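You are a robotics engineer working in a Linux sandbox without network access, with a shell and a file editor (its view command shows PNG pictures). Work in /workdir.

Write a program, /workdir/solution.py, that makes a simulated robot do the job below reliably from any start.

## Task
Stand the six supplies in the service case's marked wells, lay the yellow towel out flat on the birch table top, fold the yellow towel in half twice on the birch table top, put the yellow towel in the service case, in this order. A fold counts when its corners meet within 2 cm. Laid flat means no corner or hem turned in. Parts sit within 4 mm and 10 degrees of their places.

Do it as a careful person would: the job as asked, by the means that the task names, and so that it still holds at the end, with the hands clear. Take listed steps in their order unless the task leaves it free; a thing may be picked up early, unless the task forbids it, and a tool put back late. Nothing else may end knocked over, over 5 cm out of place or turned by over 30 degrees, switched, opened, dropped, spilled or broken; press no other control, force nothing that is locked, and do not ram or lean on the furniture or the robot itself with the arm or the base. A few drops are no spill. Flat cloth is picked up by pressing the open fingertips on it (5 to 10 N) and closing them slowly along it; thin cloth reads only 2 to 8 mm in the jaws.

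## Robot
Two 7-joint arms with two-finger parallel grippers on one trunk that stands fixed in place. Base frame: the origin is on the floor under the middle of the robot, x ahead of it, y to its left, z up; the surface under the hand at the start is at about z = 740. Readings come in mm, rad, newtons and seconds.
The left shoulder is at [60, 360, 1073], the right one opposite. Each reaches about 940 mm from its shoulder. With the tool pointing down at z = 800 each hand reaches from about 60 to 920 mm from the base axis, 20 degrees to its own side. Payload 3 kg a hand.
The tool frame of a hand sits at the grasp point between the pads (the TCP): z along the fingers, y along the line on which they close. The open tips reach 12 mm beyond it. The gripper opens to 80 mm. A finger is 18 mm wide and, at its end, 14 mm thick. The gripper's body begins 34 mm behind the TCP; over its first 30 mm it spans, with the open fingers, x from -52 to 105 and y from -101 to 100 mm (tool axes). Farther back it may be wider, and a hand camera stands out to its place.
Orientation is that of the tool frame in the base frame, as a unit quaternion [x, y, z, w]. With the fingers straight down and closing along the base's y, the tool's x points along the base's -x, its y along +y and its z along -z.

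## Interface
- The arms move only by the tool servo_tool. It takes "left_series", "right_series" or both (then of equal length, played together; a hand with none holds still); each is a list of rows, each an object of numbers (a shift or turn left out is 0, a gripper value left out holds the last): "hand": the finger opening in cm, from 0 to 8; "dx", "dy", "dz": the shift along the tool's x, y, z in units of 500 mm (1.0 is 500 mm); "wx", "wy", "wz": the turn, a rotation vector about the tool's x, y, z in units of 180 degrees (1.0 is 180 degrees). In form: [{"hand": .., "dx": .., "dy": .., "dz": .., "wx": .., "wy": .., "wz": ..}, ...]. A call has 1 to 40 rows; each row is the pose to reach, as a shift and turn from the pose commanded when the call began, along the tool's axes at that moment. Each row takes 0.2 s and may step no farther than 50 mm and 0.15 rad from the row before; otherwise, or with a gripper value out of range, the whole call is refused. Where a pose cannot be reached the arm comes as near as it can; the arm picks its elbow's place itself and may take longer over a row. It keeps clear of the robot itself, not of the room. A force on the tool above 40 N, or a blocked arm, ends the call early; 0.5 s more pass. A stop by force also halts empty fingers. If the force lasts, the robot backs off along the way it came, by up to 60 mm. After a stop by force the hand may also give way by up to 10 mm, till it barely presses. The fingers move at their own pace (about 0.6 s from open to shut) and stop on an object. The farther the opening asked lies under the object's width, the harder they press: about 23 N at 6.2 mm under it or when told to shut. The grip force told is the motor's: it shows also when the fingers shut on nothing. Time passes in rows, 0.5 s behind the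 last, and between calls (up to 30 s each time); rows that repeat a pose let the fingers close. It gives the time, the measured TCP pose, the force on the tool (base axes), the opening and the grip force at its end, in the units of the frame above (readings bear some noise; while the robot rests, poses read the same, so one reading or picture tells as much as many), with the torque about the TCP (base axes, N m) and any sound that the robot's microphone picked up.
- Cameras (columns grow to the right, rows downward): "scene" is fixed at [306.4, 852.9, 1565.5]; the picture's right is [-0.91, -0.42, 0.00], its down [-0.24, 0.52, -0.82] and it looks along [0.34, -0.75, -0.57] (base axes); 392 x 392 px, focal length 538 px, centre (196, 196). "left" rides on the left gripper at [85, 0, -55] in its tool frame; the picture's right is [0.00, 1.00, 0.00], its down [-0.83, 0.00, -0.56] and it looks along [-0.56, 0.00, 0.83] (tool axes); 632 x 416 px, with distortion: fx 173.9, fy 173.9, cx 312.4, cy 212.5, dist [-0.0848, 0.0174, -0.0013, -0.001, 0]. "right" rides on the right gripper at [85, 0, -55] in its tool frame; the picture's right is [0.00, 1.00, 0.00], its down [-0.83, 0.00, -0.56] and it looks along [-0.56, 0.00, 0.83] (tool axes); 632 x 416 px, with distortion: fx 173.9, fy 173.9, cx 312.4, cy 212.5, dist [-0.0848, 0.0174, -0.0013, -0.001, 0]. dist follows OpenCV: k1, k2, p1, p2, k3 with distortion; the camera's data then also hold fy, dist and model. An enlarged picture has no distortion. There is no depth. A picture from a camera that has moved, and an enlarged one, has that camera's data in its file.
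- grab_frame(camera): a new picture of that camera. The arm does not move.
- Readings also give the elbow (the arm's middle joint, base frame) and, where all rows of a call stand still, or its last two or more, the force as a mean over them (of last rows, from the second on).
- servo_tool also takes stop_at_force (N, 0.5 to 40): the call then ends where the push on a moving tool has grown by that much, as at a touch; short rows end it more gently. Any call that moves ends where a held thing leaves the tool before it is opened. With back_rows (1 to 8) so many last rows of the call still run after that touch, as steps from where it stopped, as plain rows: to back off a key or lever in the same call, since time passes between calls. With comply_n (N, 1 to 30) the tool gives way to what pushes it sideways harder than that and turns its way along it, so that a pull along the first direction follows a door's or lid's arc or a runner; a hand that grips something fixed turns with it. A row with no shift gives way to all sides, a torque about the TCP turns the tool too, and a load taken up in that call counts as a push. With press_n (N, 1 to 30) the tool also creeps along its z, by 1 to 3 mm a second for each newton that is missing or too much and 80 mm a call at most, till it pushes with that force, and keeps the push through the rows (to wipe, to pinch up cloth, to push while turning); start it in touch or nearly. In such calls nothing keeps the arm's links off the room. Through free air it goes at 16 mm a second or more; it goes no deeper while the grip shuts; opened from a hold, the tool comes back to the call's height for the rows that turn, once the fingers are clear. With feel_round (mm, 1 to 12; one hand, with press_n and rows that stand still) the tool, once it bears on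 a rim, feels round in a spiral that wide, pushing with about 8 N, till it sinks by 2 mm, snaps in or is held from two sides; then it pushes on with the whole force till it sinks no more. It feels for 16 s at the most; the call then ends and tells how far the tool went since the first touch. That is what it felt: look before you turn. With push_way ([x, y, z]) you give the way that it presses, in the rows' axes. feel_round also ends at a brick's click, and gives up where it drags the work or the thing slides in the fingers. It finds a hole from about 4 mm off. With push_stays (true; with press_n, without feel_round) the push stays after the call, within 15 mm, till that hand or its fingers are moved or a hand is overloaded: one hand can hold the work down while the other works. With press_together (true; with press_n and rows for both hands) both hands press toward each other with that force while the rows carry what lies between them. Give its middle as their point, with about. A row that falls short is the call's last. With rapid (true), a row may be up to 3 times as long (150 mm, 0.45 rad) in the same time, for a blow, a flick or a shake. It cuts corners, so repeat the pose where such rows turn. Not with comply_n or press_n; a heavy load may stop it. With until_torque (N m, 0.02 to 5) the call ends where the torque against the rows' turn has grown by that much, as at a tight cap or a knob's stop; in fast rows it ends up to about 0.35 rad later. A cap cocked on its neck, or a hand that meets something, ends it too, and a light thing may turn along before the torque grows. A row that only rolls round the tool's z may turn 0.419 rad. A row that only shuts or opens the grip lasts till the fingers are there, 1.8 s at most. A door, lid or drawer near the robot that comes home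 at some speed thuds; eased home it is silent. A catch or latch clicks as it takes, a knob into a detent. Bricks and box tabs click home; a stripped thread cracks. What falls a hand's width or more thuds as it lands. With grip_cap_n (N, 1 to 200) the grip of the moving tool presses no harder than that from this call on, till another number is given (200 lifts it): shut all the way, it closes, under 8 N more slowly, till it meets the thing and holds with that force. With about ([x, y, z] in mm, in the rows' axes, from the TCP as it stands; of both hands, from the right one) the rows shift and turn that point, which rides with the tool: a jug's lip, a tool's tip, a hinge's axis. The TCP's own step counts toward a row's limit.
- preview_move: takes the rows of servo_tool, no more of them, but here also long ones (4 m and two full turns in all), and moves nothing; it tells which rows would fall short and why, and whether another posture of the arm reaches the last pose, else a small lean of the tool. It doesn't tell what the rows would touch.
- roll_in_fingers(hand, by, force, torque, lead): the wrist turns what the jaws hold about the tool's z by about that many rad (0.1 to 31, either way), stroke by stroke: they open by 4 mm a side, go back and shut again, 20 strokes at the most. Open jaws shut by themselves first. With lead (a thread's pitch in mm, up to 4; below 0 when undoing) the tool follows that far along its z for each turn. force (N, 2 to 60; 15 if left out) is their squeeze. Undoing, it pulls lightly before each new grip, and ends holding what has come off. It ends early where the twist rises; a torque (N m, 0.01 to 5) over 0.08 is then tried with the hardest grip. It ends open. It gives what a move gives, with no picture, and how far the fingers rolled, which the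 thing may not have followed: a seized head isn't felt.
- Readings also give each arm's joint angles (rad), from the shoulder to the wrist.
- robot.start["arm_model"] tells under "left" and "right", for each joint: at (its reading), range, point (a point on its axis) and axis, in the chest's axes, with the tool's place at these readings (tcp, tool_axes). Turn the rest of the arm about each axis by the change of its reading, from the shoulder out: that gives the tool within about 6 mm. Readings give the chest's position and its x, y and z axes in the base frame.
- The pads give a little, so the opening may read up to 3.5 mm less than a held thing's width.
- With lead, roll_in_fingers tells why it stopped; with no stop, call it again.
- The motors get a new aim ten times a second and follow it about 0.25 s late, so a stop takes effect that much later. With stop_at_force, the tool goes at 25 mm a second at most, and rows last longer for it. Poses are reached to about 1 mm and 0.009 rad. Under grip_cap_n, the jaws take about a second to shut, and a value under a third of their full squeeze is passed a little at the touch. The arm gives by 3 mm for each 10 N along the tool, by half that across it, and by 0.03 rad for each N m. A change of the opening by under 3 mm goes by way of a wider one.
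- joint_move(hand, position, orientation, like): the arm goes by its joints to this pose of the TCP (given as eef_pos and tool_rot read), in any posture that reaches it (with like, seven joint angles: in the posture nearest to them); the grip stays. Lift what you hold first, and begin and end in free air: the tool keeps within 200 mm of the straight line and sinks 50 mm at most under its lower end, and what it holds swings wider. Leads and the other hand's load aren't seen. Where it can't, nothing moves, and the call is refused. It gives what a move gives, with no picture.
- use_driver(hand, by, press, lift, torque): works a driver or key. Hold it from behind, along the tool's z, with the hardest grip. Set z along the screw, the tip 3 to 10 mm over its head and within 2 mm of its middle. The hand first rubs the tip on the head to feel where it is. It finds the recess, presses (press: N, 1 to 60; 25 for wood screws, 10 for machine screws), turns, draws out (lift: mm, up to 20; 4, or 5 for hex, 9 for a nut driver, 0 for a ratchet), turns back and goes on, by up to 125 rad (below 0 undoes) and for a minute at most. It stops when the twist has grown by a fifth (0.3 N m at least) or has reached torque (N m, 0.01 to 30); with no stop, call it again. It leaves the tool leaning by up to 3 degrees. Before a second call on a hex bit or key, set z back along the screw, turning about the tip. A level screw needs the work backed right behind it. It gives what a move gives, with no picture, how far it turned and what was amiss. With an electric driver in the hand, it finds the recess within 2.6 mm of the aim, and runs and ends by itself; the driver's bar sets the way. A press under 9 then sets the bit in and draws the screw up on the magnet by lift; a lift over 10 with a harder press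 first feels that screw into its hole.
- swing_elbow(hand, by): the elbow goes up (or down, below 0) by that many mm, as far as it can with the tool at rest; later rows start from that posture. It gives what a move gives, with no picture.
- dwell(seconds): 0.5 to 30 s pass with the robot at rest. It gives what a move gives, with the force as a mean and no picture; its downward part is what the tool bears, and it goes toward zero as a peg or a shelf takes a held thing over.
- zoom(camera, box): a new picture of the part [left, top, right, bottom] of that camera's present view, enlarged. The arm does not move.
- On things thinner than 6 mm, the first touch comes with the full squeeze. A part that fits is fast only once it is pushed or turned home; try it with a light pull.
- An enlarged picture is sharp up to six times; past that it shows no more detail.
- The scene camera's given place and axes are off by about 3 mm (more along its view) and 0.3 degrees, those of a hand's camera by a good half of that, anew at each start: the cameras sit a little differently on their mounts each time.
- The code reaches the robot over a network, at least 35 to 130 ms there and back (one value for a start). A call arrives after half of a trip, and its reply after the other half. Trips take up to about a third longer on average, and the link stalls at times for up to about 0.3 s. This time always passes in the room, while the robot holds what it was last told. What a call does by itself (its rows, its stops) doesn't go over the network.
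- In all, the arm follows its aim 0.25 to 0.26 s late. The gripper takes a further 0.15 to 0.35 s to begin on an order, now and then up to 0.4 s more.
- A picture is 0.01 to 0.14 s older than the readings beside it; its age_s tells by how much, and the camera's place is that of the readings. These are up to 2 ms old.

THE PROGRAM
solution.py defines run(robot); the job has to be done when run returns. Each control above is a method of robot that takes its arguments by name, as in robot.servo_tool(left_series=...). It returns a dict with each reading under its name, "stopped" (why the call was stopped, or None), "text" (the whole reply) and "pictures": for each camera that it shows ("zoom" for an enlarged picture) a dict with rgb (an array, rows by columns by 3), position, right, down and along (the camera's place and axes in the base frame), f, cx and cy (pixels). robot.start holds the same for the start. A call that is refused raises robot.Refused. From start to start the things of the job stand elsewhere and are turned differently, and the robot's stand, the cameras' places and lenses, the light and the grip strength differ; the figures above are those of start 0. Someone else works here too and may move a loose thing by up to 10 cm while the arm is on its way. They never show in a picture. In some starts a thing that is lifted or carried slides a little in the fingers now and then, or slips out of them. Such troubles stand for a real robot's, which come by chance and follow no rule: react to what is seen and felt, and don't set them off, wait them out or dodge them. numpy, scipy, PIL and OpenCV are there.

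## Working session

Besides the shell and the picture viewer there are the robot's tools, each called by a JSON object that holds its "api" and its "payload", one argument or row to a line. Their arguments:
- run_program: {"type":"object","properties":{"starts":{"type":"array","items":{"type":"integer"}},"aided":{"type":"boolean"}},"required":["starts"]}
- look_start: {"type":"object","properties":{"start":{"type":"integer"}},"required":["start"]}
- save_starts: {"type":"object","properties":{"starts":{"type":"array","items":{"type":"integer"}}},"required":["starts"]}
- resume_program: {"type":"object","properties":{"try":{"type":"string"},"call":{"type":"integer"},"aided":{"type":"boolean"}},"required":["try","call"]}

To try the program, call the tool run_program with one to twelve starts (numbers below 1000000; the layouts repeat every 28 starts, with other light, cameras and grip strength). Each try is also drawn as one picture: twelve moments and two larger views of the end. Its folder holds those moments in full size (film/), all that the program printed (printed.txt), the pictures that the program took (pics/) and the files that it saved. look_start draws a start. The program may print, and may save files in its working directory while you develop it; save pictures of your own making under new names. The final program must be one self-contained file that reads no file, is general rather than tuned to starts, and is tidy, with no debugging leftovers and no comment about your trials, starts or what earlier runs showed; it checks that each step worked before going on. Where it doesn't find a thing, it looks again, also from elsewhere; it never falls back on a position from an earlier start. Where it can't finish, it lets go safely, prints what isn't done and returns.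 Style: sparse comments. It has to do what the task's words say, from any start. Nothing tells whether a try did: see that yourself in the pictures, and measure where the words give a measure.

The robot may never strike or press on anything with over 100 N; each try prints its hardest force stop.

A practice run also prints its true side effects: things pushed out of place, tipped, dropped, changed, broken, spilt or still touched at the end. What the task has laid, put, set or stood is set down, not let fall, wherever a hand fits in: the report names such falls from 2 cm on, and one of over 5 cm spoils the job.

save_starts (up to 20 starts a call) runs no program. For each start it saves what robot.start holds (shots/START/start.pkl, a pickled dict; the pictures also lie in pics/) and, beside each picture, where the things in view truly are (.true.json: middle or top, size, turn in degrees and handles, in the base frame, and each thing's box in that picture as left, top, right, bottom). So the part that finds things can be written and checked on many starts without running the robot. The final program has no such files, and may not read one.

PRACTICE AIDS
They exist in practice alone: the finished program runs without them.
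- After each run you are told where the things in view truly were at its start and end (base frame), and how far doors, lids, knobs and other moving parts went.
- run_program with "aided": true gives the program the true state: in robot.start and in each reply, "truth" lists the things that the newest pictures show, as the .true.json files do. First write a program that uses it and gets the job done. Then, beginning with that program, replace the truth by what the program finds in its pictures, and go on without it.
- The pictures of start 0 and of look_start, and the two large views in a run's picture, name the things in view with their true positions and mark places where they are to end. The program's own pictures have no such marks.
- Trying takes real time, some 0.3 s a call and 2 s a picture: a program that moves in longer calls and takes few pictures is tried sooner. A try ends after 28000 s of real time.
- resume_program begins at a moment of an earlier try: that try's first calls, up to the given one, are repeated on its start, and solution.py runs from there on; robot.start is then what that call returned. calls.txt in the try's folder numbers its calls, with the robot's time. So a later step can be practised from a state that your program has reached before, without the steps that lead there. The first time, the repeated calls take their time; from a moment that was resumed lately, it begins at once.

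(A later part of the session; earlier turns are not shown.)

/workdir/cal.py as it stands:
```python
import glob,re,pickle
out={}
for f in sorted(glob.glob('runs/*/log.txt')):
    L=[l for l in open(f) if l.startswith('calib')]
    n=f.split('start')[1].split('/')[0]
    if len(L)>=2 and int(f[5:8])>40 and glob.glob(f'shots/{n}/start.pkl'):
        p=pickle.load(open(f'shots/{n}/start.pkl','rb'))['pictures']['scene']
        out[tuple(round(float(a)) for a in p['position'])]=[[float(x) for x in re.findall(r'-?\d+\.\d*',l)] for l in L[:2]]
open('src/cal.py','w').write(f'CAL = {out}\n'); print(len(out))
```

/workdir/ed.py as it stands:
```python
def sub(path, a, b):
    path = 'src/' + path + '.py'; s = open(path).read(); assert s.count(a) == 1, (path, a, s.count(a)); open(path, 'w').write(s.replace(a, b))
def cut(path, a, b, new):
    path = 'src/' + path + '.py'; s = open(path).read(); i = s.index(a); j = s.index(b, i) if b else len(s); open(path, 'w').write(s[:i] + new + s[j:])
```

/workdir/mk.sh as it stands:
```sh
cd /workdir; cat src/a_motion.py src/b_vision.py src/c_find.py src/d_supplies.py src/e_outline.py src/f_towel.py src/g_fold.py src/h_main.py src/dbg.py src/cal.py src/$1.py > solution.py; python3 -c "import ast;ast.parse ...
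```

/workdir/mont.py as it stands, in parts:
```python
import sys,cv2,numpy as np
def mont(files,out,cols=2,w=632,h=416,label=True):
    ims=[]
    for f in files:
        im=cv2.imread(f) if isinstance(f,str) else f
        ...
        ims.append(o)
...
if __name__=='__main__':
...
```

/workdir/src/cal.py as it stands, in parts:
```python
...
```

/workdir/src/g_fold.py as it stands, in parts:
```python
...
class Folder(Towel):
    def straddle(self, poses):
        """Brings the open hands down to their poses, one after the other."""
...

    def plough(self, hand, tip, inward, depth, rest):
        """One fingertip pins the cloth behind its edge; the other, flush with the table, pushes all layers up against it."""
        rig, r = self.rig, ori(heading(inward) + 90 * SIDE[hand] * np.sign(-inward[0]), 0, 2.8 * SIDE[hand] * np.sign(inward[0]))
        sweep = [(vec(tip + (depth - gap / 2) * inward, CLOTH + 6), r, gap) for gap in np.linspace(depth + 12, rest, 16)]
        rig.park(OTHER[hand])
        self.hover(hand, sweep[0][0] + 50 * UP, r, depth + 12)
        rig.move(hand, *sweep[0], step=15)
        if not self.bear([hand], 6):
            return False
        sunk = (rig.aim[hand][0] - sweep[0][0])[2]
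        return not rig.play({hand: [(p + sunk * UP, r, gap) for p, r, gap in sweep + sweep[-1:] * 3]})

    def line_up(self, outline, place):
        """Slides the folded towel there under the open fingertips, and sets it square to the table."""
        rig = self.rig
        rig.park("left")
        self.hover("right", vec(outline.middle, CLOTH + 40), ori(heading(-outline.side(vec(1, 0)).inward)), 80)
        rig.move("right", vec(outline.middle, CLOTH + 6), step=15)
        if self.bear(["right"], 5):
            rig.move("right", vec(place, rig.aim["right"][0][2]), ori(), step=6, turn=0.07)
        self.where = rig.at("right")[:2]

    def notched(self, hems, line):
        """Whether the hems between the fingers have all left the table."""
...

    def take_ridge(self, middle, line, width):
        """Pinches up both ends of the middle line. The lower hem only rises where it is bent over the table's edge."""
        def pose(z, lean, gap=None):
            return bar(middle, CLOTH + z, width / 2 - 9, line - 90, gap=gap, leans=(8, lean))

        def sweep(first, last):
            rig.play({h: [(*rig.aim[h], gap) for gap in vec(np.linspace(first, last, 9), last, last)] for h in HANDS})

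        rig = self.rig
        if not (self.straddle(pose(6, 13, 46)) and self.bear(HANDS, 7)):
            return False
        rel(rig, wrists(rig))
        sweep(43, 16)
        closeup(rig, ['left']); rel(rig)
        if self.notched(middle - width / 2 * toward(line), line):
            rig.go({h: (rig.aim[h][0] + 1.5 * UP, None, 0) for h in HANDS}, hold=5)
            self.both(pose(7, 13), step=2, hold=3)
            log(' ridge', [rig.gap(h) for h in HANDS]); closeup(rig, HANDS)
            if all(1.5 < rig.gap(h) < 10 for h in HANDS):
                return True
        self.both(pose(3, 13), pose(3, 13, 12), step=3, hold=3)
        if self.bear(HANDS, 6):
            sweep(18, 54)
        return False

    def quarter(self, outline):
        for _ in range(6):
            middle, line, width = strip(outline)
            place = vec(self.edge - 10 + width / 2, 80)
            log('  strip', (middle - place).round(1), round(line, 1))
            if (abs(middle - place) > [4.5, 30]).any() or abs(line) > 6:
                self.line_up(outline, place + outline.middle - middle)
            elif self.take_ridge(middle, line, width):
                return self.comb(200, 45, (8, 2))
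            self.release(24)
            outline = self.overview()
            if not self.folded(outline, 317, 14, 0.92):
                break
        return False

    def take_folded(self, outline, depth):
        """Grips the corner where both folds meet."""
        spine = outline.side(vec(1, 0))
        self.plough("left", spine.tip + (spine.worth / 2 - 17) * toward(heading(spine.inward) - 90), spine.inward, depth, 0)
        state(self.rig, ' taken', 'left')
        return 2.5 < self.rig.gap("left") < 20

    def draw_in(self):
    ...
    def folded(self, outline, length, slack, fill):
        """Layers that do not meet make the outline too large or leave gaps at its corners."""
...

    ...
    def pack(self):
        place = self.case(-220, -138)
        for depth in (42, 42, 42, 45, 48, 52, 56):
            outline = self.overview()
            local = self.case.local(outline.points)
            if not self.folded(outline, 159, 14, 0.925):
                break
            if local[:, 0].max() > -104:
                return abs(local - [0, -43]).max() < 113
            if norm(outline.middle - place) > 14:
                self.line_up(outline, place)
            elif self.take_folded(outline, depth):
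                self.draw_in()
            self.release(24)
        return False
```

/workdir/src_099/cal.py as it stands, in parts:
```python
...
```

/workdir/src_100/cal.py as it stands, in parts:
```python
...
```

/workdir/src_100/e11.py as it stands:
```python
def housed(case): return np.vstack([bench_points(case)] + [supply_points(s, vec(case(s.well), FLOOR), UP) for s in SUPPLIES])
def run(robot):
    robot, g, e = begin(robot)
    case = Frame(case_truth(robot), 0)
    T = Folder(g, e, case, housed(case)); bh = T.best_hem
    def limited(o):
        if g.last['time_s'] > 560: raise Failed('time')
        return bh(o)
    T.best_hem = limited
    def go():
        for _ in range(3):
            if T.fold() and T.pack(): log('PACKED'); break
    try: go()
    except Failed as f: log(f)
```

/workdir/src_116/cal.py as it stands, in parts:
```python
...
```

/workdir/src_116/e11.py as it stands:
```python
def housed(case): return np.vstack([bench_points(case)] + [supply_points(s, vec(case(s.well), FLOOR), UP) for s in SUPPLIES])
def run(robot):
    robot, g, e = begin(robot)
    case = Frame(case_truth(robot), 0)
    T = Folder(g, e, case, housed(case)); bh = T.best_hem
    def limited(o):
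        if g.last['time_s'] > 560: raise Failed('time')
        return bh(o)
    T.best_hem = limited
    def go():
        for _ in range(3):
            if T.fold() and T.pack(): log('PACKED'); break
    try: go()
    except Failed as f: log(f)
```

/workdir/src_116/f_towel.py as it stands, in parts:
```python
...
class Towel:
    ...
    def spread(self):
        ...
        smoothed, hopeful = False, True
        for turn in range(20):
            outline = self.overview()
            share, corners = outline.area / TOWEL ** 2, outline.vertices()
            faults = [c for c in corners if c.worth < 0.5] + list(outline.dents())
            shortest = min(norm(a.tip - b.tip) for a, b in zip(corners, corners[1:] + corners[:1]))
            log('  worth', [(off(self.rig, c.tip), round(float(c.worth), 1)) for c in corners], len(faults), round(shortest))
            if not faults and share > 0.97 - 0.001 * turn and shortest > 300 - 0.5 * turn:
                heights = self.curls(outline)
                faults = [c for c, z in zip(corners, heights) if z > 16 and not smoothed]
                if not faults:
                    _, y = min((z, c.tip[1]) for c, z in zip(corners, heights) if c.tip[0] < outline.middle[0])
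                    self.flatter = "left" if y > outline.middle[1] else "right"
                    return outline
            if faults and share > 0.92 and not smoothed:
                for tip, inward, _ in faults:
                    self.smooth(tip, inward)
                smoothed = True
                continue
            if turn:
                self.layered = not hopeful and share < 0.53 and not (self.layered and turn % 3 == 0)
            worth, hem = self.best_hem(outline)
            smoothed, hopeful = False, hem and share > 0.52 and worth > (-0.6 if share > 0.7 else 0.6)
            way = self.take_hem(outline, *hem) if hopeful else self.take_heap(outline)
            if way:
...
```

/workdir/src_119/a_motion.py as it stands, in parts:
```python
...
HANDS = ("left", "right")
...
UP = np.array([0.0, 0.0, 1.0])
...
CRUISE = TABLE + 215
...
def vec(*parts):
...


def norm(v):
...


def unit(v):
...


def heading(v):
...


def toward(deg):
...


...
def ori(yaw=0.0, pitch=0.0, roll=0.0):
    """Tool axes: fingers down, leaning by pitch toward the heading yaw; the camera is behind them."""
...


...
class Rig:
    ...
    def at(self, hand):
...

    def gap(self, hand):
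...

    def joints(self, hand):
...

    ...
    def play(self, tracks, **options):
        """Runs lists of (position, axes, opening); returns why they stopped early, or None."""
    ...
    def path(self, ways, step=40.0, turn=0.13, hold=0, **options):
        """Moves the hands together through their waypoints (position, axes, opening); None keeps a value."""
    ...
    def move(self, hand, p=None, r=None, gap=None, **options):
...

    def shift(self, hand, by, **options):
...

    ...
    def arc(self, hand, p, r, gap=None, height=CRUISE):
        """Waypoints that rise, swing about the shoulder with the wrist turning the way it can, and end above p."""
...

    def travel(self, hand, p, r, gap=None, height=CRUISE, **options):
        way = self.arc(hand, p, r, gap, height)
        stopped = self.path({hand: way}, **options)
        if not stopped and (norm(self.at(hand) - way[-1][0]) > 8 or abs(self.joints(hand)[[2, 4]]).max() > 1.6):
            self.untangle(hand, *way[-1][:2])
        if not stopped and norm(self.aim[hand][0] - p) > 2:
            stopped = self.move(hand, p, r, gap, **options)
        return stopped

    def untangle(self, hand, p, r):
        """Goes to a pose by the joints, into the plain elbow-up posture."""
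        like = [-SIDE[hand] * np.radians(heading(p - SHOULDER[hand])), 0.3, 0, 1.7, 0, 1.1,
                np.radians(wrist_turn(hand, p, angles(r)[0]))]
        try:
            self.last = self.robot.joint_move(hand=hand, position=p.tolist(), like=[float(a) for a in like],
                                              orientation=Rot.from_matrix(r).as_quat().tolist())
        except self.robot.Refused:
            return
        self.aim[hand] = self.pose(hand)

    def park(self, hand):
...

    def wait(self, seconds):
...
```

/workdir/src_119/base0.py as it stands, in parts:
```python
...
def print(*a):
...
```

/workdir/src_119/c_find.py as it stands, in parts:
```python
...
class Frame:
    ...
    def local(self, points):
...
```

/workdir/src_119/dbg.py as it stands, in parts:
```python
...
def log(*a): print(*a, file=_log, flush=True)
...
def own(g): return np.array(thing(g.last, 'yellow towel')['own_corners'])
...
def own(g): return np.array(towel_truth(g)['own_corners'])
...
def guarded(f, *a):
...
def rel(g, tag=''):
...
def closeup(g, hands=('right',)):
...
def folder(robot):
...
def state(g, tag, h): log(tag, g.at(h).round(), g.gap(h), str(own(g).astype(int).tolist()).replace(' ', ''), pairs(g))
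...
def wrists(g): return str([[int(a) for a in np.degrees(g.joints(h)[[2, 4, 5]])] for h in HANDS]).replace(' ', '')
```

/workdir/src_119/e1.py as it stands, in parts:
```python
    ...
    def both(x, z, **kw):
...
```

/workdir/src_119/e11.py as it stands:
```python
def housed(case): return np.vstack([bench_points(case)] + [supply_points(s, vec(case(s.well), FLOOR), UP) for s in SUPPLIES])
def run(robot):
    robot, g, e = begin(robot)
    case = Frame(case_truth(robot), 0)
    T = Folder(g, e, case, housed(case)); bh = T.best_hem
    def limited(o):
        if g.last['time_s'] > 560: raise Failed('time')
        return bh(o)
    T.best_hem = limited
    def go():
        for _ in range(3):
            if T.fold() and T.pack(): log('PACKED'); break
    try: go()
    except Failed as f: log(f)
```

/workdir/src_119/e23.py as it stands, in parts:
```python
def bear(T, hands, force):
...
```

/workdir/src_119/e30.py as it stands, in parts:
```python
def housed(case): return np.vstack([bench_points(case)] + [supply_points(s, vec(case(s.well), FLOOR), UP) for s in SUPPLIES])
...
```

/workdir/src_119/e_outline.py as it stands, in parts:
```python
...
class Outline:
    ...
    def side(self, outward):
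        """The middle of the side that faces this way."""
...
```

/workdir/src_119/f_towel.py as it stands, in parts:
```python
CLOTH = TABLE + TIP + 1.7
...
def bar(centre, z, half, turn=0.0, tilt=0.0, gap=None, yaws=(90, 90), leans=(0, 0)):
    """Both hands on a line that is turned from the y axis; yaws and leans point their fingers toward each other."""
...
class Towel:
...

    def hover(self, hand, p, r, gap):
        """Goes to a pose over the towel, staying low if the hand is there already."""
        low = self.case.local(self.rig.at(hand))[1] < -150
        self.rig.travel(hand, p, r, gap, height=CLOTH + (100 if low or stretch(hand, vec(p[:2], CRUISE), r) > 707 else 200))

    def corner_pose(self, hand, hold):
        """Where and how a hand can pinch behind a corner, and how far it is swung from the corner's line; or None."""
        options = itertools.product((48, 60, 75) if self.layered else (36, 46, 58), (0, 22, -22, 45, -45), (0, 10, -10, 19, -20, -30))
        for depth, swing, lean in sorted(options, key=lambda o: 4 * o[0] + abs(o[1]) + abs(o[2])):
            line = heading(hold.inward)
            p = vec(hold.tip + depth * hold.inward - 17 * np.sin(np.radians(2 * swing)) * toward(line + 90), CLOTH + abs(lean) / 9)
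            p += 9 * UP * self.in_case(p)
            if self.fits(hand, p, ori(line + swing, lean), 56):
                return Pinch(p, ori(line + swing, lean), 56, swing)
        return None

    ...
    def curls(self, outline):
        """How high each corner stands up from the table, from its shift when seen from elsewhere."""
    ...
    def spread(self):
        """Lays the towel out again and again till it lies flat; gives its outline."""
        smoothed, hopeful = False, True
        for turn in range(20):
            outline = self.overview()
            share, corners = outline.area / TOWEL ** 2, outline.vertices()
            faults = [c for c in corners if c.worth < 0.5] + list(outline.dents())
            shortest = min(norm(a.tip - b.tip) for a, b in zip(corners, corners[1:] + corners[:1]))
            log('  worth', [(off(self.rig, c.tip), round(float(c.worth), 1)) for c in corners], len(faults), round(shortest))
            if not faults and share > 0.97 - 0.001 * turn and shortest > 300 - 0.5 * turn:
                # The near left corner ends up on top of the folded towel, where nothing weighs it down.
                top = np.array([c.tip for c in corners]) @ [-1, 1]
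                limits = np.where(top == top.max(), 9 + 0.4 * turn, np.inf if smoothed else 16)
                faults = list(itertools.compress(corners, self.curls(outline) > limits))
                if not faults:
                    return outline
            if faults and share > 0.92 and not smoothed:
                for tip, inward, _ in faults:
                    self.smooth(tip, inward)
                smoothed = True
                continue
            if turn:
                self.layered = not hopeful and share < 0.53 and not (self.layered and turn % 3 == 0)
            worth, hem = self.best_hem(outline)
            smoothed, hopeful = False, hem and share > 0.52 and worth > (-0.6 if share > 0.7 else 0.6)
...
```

View /workdir/v/a.png

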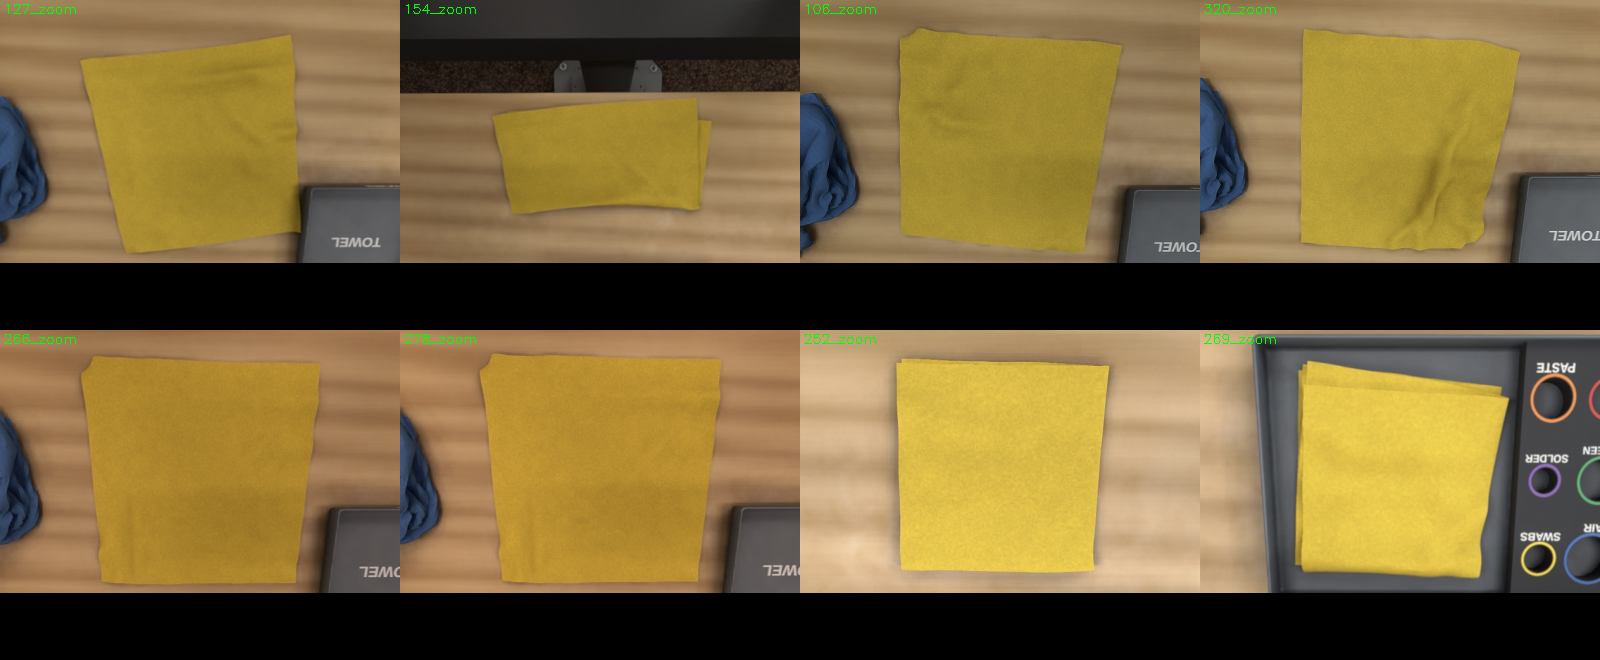

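```bash
cd /workdir
python3 cal.py >/dev/null; cat > src/e35.py <<'E'
def run(robot):
    g, e, case, T = folder(robot); T.obstacles = housed(case)
    def go():
        K = own(g); inward = unit(K[3, :2] - K[1, :2]); tip = K[0, :2] + K[2, :2] - K[3, :2]; h = 'right'; log(K, tip)
        tip = K[1, :2] - 6 * inward
        g.park('left')
        r = ori(heading(inward) + 90, 0, 0)
        for force, secs, stop in ((6, 1, 10), (6, 20, 10), (22, 10, 12)):
            stroke = [(vec(tip + (stop + 57 - gap / 2 - 7) * inward, CLOTH + 5), r, gap) for gap in range(8, 44, 5)]
            T.hover(h, stroke[0][0] + 25 * UP, r, 8); g.move(h, *stroke[0], step=12); T.bear([h], 5)
            sunk = (g.aim[h][0] - stroke[0][0])[2]
            g.play({h: [(p + sunk * UP, r, gap) for p, r, gap in stroke + stroke[-1:] * 2]}); T.bear([h], force)
            g.wait(secs); closeup(g); log('under', own(g)[1] - vec(tip, 741))
            g.shift(h, 30 * UP, step=10, hold=4); closeup(g); log('after', force, secs, own(g)[1] - vec(tip, 741))
    guarded(go)
E
sh mk.sh e35
```

```text
(no output)
```

{"api": "resume_program", "payload": {
  "try": "119_start2",
  "call": 61,
  "aided": true
}}

```text
start 2: the program ran to its end; ended at 229 s after 48 calls; force stops 3, the hardest at 40 N; side effects: none; picture: runs/120_start2/film.png
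truly, at the start (base frame, mm): air duster can middle [805.0, 205.0, 789.0], turned -64.0 degrees; screen cleaner bottle middle [754.0, 69.0, 781.0], turned 169.0 degrees; foam swab tube middle [799.0, 270.0, 782.0], turned -26.0 degrees; thermal paste jar middle [711.0, -44.0, 763.0], turned -108.0 degrees; fan oil bottle middle [814.0, 135.0, 773.0], turned -86.0 degrees; solder coil tube middle [792.0, 16.0, 776.0], turned -65.0 degrees; yellow towel middle [572.0, -133.0, 759.0], its own corners [[688.0, -130.0, 744.0], [641.0, -169.0, 741.0], [538.0, -218.0, 741.0], [514.0, -4.0, 741.0]], 29% lying open; birch table top top [661.0, 65.0, 740.0], turned 90.0 degrees; service case top [621.0, 97.0, 747.0], turned 90.0 degrees; tube shield middle [739.0, 355.0, 771.0], turned -90.0 degrees; service case middle [621.0, 140.0, 756.0], turned -90.0 degrees; fuse cap middle [683.0, 355.0, 753.0], turned -90.0 degrees; amplifier knob middle [627.0, 355.0, 749.0], turned -110.0 degrees; amplifier knob middle [571.0, 355.0, 749.0], turned -65.0 degrees; tube shield middle [795.0, 355.0, 771.0], turned -90.0 degrees; amplifier knob middle [627.0, 415.0, 749.0], turned -30.0 degrees
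truly, at the end (base frame, mm): air duster can middle [805.0, 205.0, 789.0], turned -64.0 degrees; screen cleaner bottle middle [754.0, 69.0, 781.0], turned 169.0 degrees; foam swab tube middle [799.0, 270.0, 782.0], turned -26.0 degrees; thermal paste jar middle [711.0, -44.0, 763.0], turned -108.0 degrees; fan oil bottle middle [814.0, 135.0, 773.0], turned -86.0 degrees; solder coil tube middle [792.0, 16.0, 776.0], turned -65.0 degrees; yellow towel middle [444.0, -153.0, 742.0], its own corners [[284.0, -305.0, 741.0], [293.0, 6.0, 757.0], [605.0, -6.0, 744.0], [594.0, -314.0, 743.0]], 98% lying open; birch table top top [661.0, 65.0, 740.0], turned 90.0 degrees; service case top [621.0, 97.0, 747.0], turned 90.0 degrees; service case middle [621.0, 140.0, 756.0], turned -90.0 degrees; tube amplifier chassis middle [641.0, 615.0, 799.0], turned -90.0 degrees; amplifier knob middle [571.0, 415.0, 749.0], turned -130.0 degrees; amplifier knob middle [571.0, 355.0, 749.0], turned -65.0 degrees; amplifier knob middle [627.0, 415.0, 749.0], turned -30.0 degrees; amplifier knob middle [627.0, 355.0, 749.0], turned -110.0 degrees; amplifier knob middle [683.0, 415.0, 749.0], turned -80.0 degrees
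```

```bash
cd /workdir; cut -c1-170 runs/120_start2/log.txt | grep -v bear | head -50; python3 zz.py 120 3 420 284; cp v/a.png v/b.png; grep zoom runs/119_start1/calls.txt | awk '$1>157 && $1<185 {printf $1" "}'
```

```text
edge 236.0 246.0
[[ 318. -343.  741.]
 [ 322.  -30.  755.]
 [ 636.  -25.  744.]
 [ 633. -340.  743.]] [321. -28.]
under [-11.75053287  13.76419675  18.        ]
after 6 1 [-13.75053287  13.76419675  16.        ]
under [-17.75053287  18.76419675  18.        ]
after 6 20 [-17.75053287  19.76419675  16.        ]
   [38] stopped in row 3 (right hand): the force on the tool passed its limit at 40 N (the readings are from after the stop); the commanded pose is now the measured one
   [42] stopped in row 2 (right hand): the force on the tool passed its limit at 40 N (the readings are from after the stop); the commanded pose is now the measured one
   [44] stopped in row 2 (right hand): the force on the tool passed its limit at 40 N (the readings are from after the stop); the commanded pose is now the measured one
under [-24.75053287  30.76419675  16.        ]
after 22 10 [-24.75053287  31.76419675  16.        ]
6
173 174 177 178 
```

View /workdir/v/b.png

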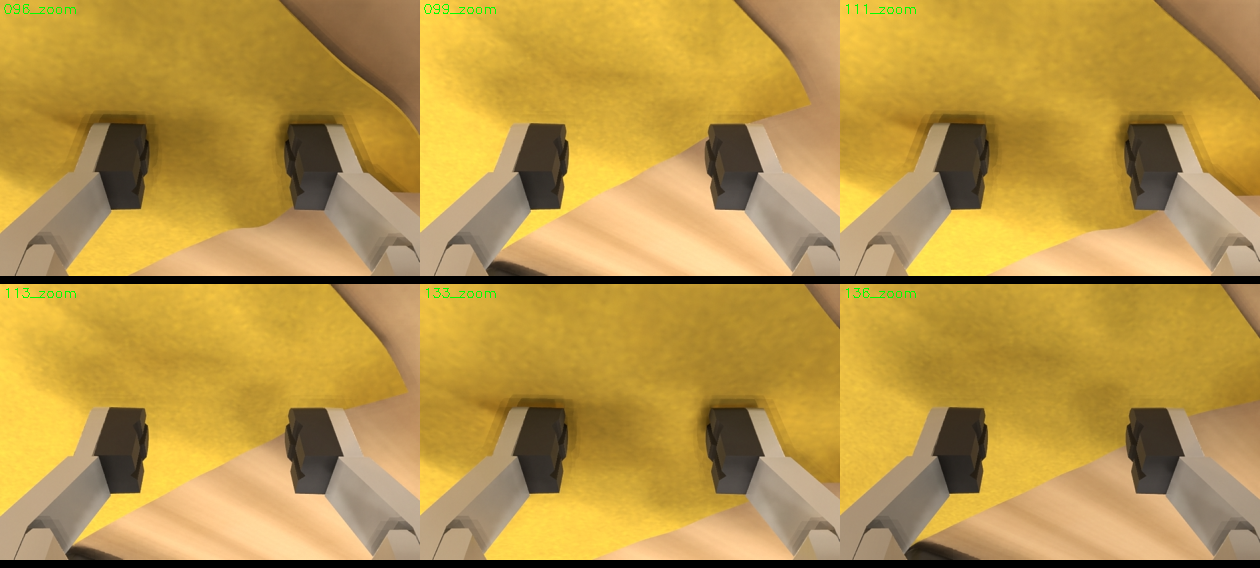

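```bash
cd /workdir && cat > src/e35.py <<'E'
def run(robot):
    g, e, case, T = folder(robot); T.obstacles = housed(case)
    def go():
        K = own(g); inward = unit(K[3, :2] - K[1, :2]); h = 'right'
        tip = K[1, :2] - 5 * inward
        g.park('left')
        r = ori(heading(inward), 0, 0)
        T.hover(h, vec(tip + 30 * inward, CLOTH + 30), r, 2)
        for force, secs in ((6, 1), (6, 20), (22, 10)):
            g.path({h: [(vec(tip + 24 * inward, CLOTH + 18), r, 2), (vec(tip + 11 * inward, CLOTH + 5), r, 2)]}, step=6); T.bear([h], force)
            g.wait(secs); closeup(g); log('under', (own(g)[1] - vec(tip, 741)).round(), g.force(h))
            g.shift(h, 30 * UP, step=10, hold=4); closeup(g); log('after', force, secs, (own(g)[1] - vec(tip, 741)).round())
    guarded(go)
E
sh mk.sh e35
```

```text
(no output)
```

{"api": "resume_program", "payload": {
  "try": "119_start2",
  "call": 61,
  "aided": true
}}

```text
start 2: the program ran to its end; ended at 214 s after 36 calls; force stops 6, the hardest at 40 N; side effects: none; picture: runs/121_start2/film.png
truly, at the start (base frame, mm): air duster can middle [805.0, 205.0, 789.0], turned -64.0 degrees; screen cleaner bottle middle [754.0, 69.0, 781.0], turned 169.0 degrees; foam swab tube middle [799.0, 270.0, 782.0], turned -26.0 degrees; thermal paste jar middle [711.0, -44.0, 763.0], turned -108.0 degrees; fan oil bottle middle [814.0, 135.0, 773.0], turned -86.0 degrees; solder coil tube middle [792.0, 16.0, 776.0], turned -65.0 degrees; yellow towel middle [572.0, -133.0, 759.0], its own corners [[688.0, -130.0, 744.0], [641.0, -169.0, 741.0], [538.0, -218.0, 741.0], [514.0, -4.0, 741.0]], 29% lying open; birch table top top [661.0, 65.0, 740.0], turned 90.0 degrees; service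 case top [621.0, 97.0, 747.0], turned 90.0 degrees; tube shield middle [739.0, 355.0, 771.0], turned -90.0 degrees; service case middle [621.0, 140.0, 756.0], turned -90.0 degrees; fuse cap middle [683.0, 355.0, 753.0], turned -90.0 degrees; amplifier knob middle [627.0, 355.0, 749.0], turned -110.0 degrees; amplifier knob middle [571.0, 355.0, 749.0], turned -65.0 degrees; tube shield middle [795.0, 355.0, 771.0], turned -90.0 degrees; amplifier knob middle [627.0, 415.0, 749.0], turned -30.0 degrees
truly, at the end (base frame, mm): air duster can middle [805.0, 205.0, 789.0], turned -64.0 degrees; screen cleaner bottle middle [754.0, 69.0, 781.0], turned 169.0 degrees; foam swab tube middle [799.0, 270.0, 782.0], turned -26.0 degrees; thermal paste jar middle [711.0, -44.0, 763.0], turned -108.0 degrees; fan oil bottle middle [814.0, 135.0, 773.0], turned -86.0 degrees; solder coil tube middle [792.0, 16.0, 776.0], turned -65.0 degrees; yellow towel middle [477.0, -184.0, 741.0], its own corners [[318.0, -343.0, 741.0], [322.0, -29.0, 753.0], [636.0, -25.0, 744.0], [633.0, -340.0, 743.0]], 100% lying open; birch table top top [661.0, 65.0, 740.0], turned 90.0 degrees; service case top [621.0, 97.0, 747.0], turned 90.0 degrees; tube amplifier chassis middle [641.0, 615.0, 799.0], turned -90.0 degrees; service case middle [621.0, 140.0, 756.0], turned -90.0 degrees; amplifier knob middle [571.0, 415.0, 749.0], turned -130.0 degrees; amplifier knob middle [571.0, 355.0, 749.0], turned -65.0 degrees; amplifier knob middle [627.0, 415.0, 749.0], turned -30.0 degrees; amplifier knob middle [627.0, 355.0, 749.0], turned -110.0 degrees; amplifier knob middle [683.0, 415.0, 749.0], turned -80.0 degrees
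```

```bash
cd /workdir; cut -c1-100 runs/121_start2/log.txt | grep -v bear | head -50; python3 zz.py 121 4 400 270 0,1,3,5; cp v/a.png v/b.png; python3 zs.py 4 400 300 119:1:173,174,177,178; python3 -c "
import cv2,numpy as np
cv2.imwrite('v/a.png',np.vstack([cv2.imread('v/b.png'),cv2.imread('v/a.png')]))"
```

```text
edge 236.0 246.0
under [2. 1. 0.] [-0.9  -0.78  6.62]
after 6 1 [ 4. -3. 12.]
under [2. 1. 0.] [-0.72 -0.54  4.27]
after 6 20 [ 4. -3. 12.]
   [27] stopped in row 3 (right hand): the force on the tool passed its limit at 40 N (the readings 
   [28] stopped in row 3 (right hand): the force on the tool passed its limit at 40 N (the readings 
   [29] stopped in row 3 (right hand): the force on the tool passed its limit at 40 N (the readings 
   [30] stopped in row 3 (right hand): the force on the tool passed its limit at 40 N (the readings 
   [31] stopped in row 3 (right hand): the force on the tool passed its limit at 40 N (the readings 
   [32] stopped in row 3 (right hand): the force on the tool passed its limit at 40 N (the readings 
under [ 2.  1. -1.] [-0.5  -0.23  3.45]
after 22 10 [ 4. -3. 12.]
6
```

View /workdir/v/a.png

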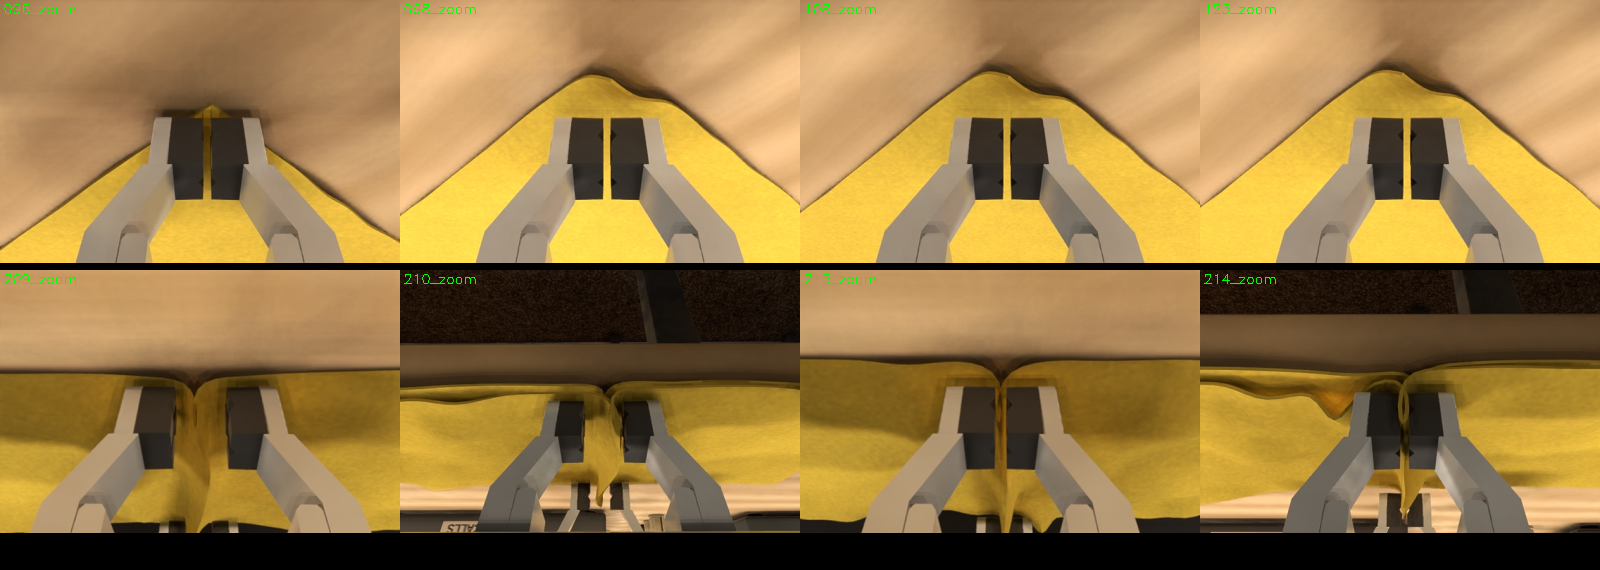

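```bash
cd /workdir && python3 - <<'E'
from ed import *
cut('g_fold','    def take_ridge(','    def quarter(','''    def gather(self, last):
        """Both hands slide the cloth under their fingertips till the opening is this."""
        rig = self.rig
        for force in (7, 6.5, 6, 6, 5.5, 5, 5, 4.5):
            count = max(int(abs(rig.gap(h) - last) / 3.9) for h in HANDS) + 1
            if self.bear(HANDS, force) and not rig.play(
                    {h: [(*rig.aim[h], gap) for gap in vec(np.linspace(rig.gap(h), last, count)[1:], last, last)] for h in HANDS}):
                return True
        return False

    def take_ridge(self, middle, line, width):
        """Pinches up both ends of the middle line. The lower hem only rises where it is bent over the table's edge."""
        def pose(z, gap=None):
            return bar(middle - toward(line), CLOTH + z, width / 2 - 10, line - 90, gap=gap, leans=(3, 13))

        rig = self.rig
        if not self.straddle(pose(6, 45)):
            return False
        rel(rig, wrists(rig))
        if self.gather(16) and self.notched(middle - width / 2 * toward(line), line):
            rel(rig, [rig.gap(h) for h in HANDS].__repr__())
            rig.go({h: (rig.aim[h][0] + 1.8 * UP, None, 0) for h in HANDS}, hold=5)
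            self.both(pose(7, 0), step=2, hold=3)
            log(' ridge', [rig.gap(h) for h in HANDS]); closeup(rig)
            if all(2.6 < rig.gap(h) < 10 for h in HANDS):
                return True
        self.both(pose(3), pose(3, 14), step=3, hold=3)
        self.gather(54)
        return False

''')
sub('g_fold','''        self.plough("left", spine.tip + (spine.worth / 2 - 17) * toward(heading(spine.inward) - 90), spine.inward, depth, 0)
        state(self.rig, ' taken', 'left')
        return 2.5 < self.rig.gap("left") < 20
''','''        tip, r = spine.tip + (spine.worth / 2 - 17) * toward(heading(spine.inward) - 90), ori(heading(spine.inward) + 90, 0, -2.8)
        sweep = [(vec(tip + (depth - gap / 2) * spine.inward, CLOTH + 6), r, gap) for gap in np.linspace(depth + 12, 0, 16)]
        rig.park("right")
        self.hover("left", sweep[0][0] + 50 * UP, r, depth + 12)
        rig.move("left", *sweep[0], step=15)
        if not self.bear(["left"], 6):
            return False
        sunk = (rig.aim["left"][0] - sweep[0][0])[2]
        stopped = rig.play({"left": [(p + sunk * UP, r, gap) for p, r, gap in sweep + sweep[-1:] * 3]})
        state(rig, ' taken', 'left'); closeup(rig, ['left'])
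        return not stopped and 2.5 < rig.gap("left") < 20
''')
sub('g_fold','''        """Grips the corner where both folds meet."""
        spine = outline.side(vec(1, 0))''','''        """At the corner where both folds meet, one fingertip pins the towel and the other pushes all layers up against it."""
        rig, spine = self.rig, outline.side(vec(1, 0))''')
cut('g_fold','    def plough(','    def line_up(','')
sub('g_fold','self.folded(outline, 159, 14, 0.925)','self.folded(outline, 159, 14, 0.9)')
sub('f_towel','shortest > 300 - 0.5 * turn','shortest > 308 - 0.7 * turn')
cut('f_towel','                # The near left corner ends','            if faults and share > 0.92','''                heights = self.curls(outline)
                # The near left corner ends up on top of the folded towel, so one that stays curled has to go elsewhere.
                if heights[np.argmax([c.tip @ [-1, 1] for c in corners])] > 9 + 0.4 * turn:
                    self.tried = [vec(0, 1), vec(0, -1)] * 2
                else:
                    faults = [] if smoothed else list(itertools.compress(corners, heights > 17))
                    if not faults:
                        return outline
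''')
cut('f_towel','    def hover(','    def corner_pose(','''    def hover(self, hand, p, r, gap):
        """Goes to a pose over the towel, high enough to pass the supplies."""
        self.rig.travel(hand, p, r, gap, height=CLOTH + (100 if self.case.local(self.rig.at(hand))[1] < -150 else 130))

''')
cut('a_motion','    def travel(','    def untangle(','''    def travel(self, hand, p, r, gap=None, height=CRUISE, **options):
        for swivel in (1.2, 0):
            way = self.arc(hand, p, r, gap, height)
            stopped = self.path({hand: way}, **options)
            if not stopped and (norm(self.at(hand) - way[-1][0]) > 8 or (abs(self.joints(hand)[[2, 4]]) > [swivel, 1.6]).any()):
                self.untangle(hand, *way[-1][:2])
            if not stopped and norm(self.aim[hand][0] - p) > 2:
                stopped = self.move(hand, p, r, gap, **options)
            if stopped or abs(self.joints(hand)[2]) < 1.7:
                break
            log('  flipped', hand, wrists(self))
        return stopped

''')
E
grep -n "roll\|plough" src_119/g_fold.py | head -3; python3 - <<'E'
import numpy as np
# old plough axes for left hand, inward=(-1,0)
print(180+90*1*np.sign(1), 2.8*1*np.sign(-1))
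E
sed -i 's/> 560/> 620/' src/e11.py; sh mk.sh e11
```

```text
48:    def plough(self, hand, tip, inward, depth, rest):
120:        self.plough("left", spine.tip + (spine.worth / 2 - 17) * toward(heading(spine.inward) - 90), spine.inward, depth, 0)
270 -2.8
```

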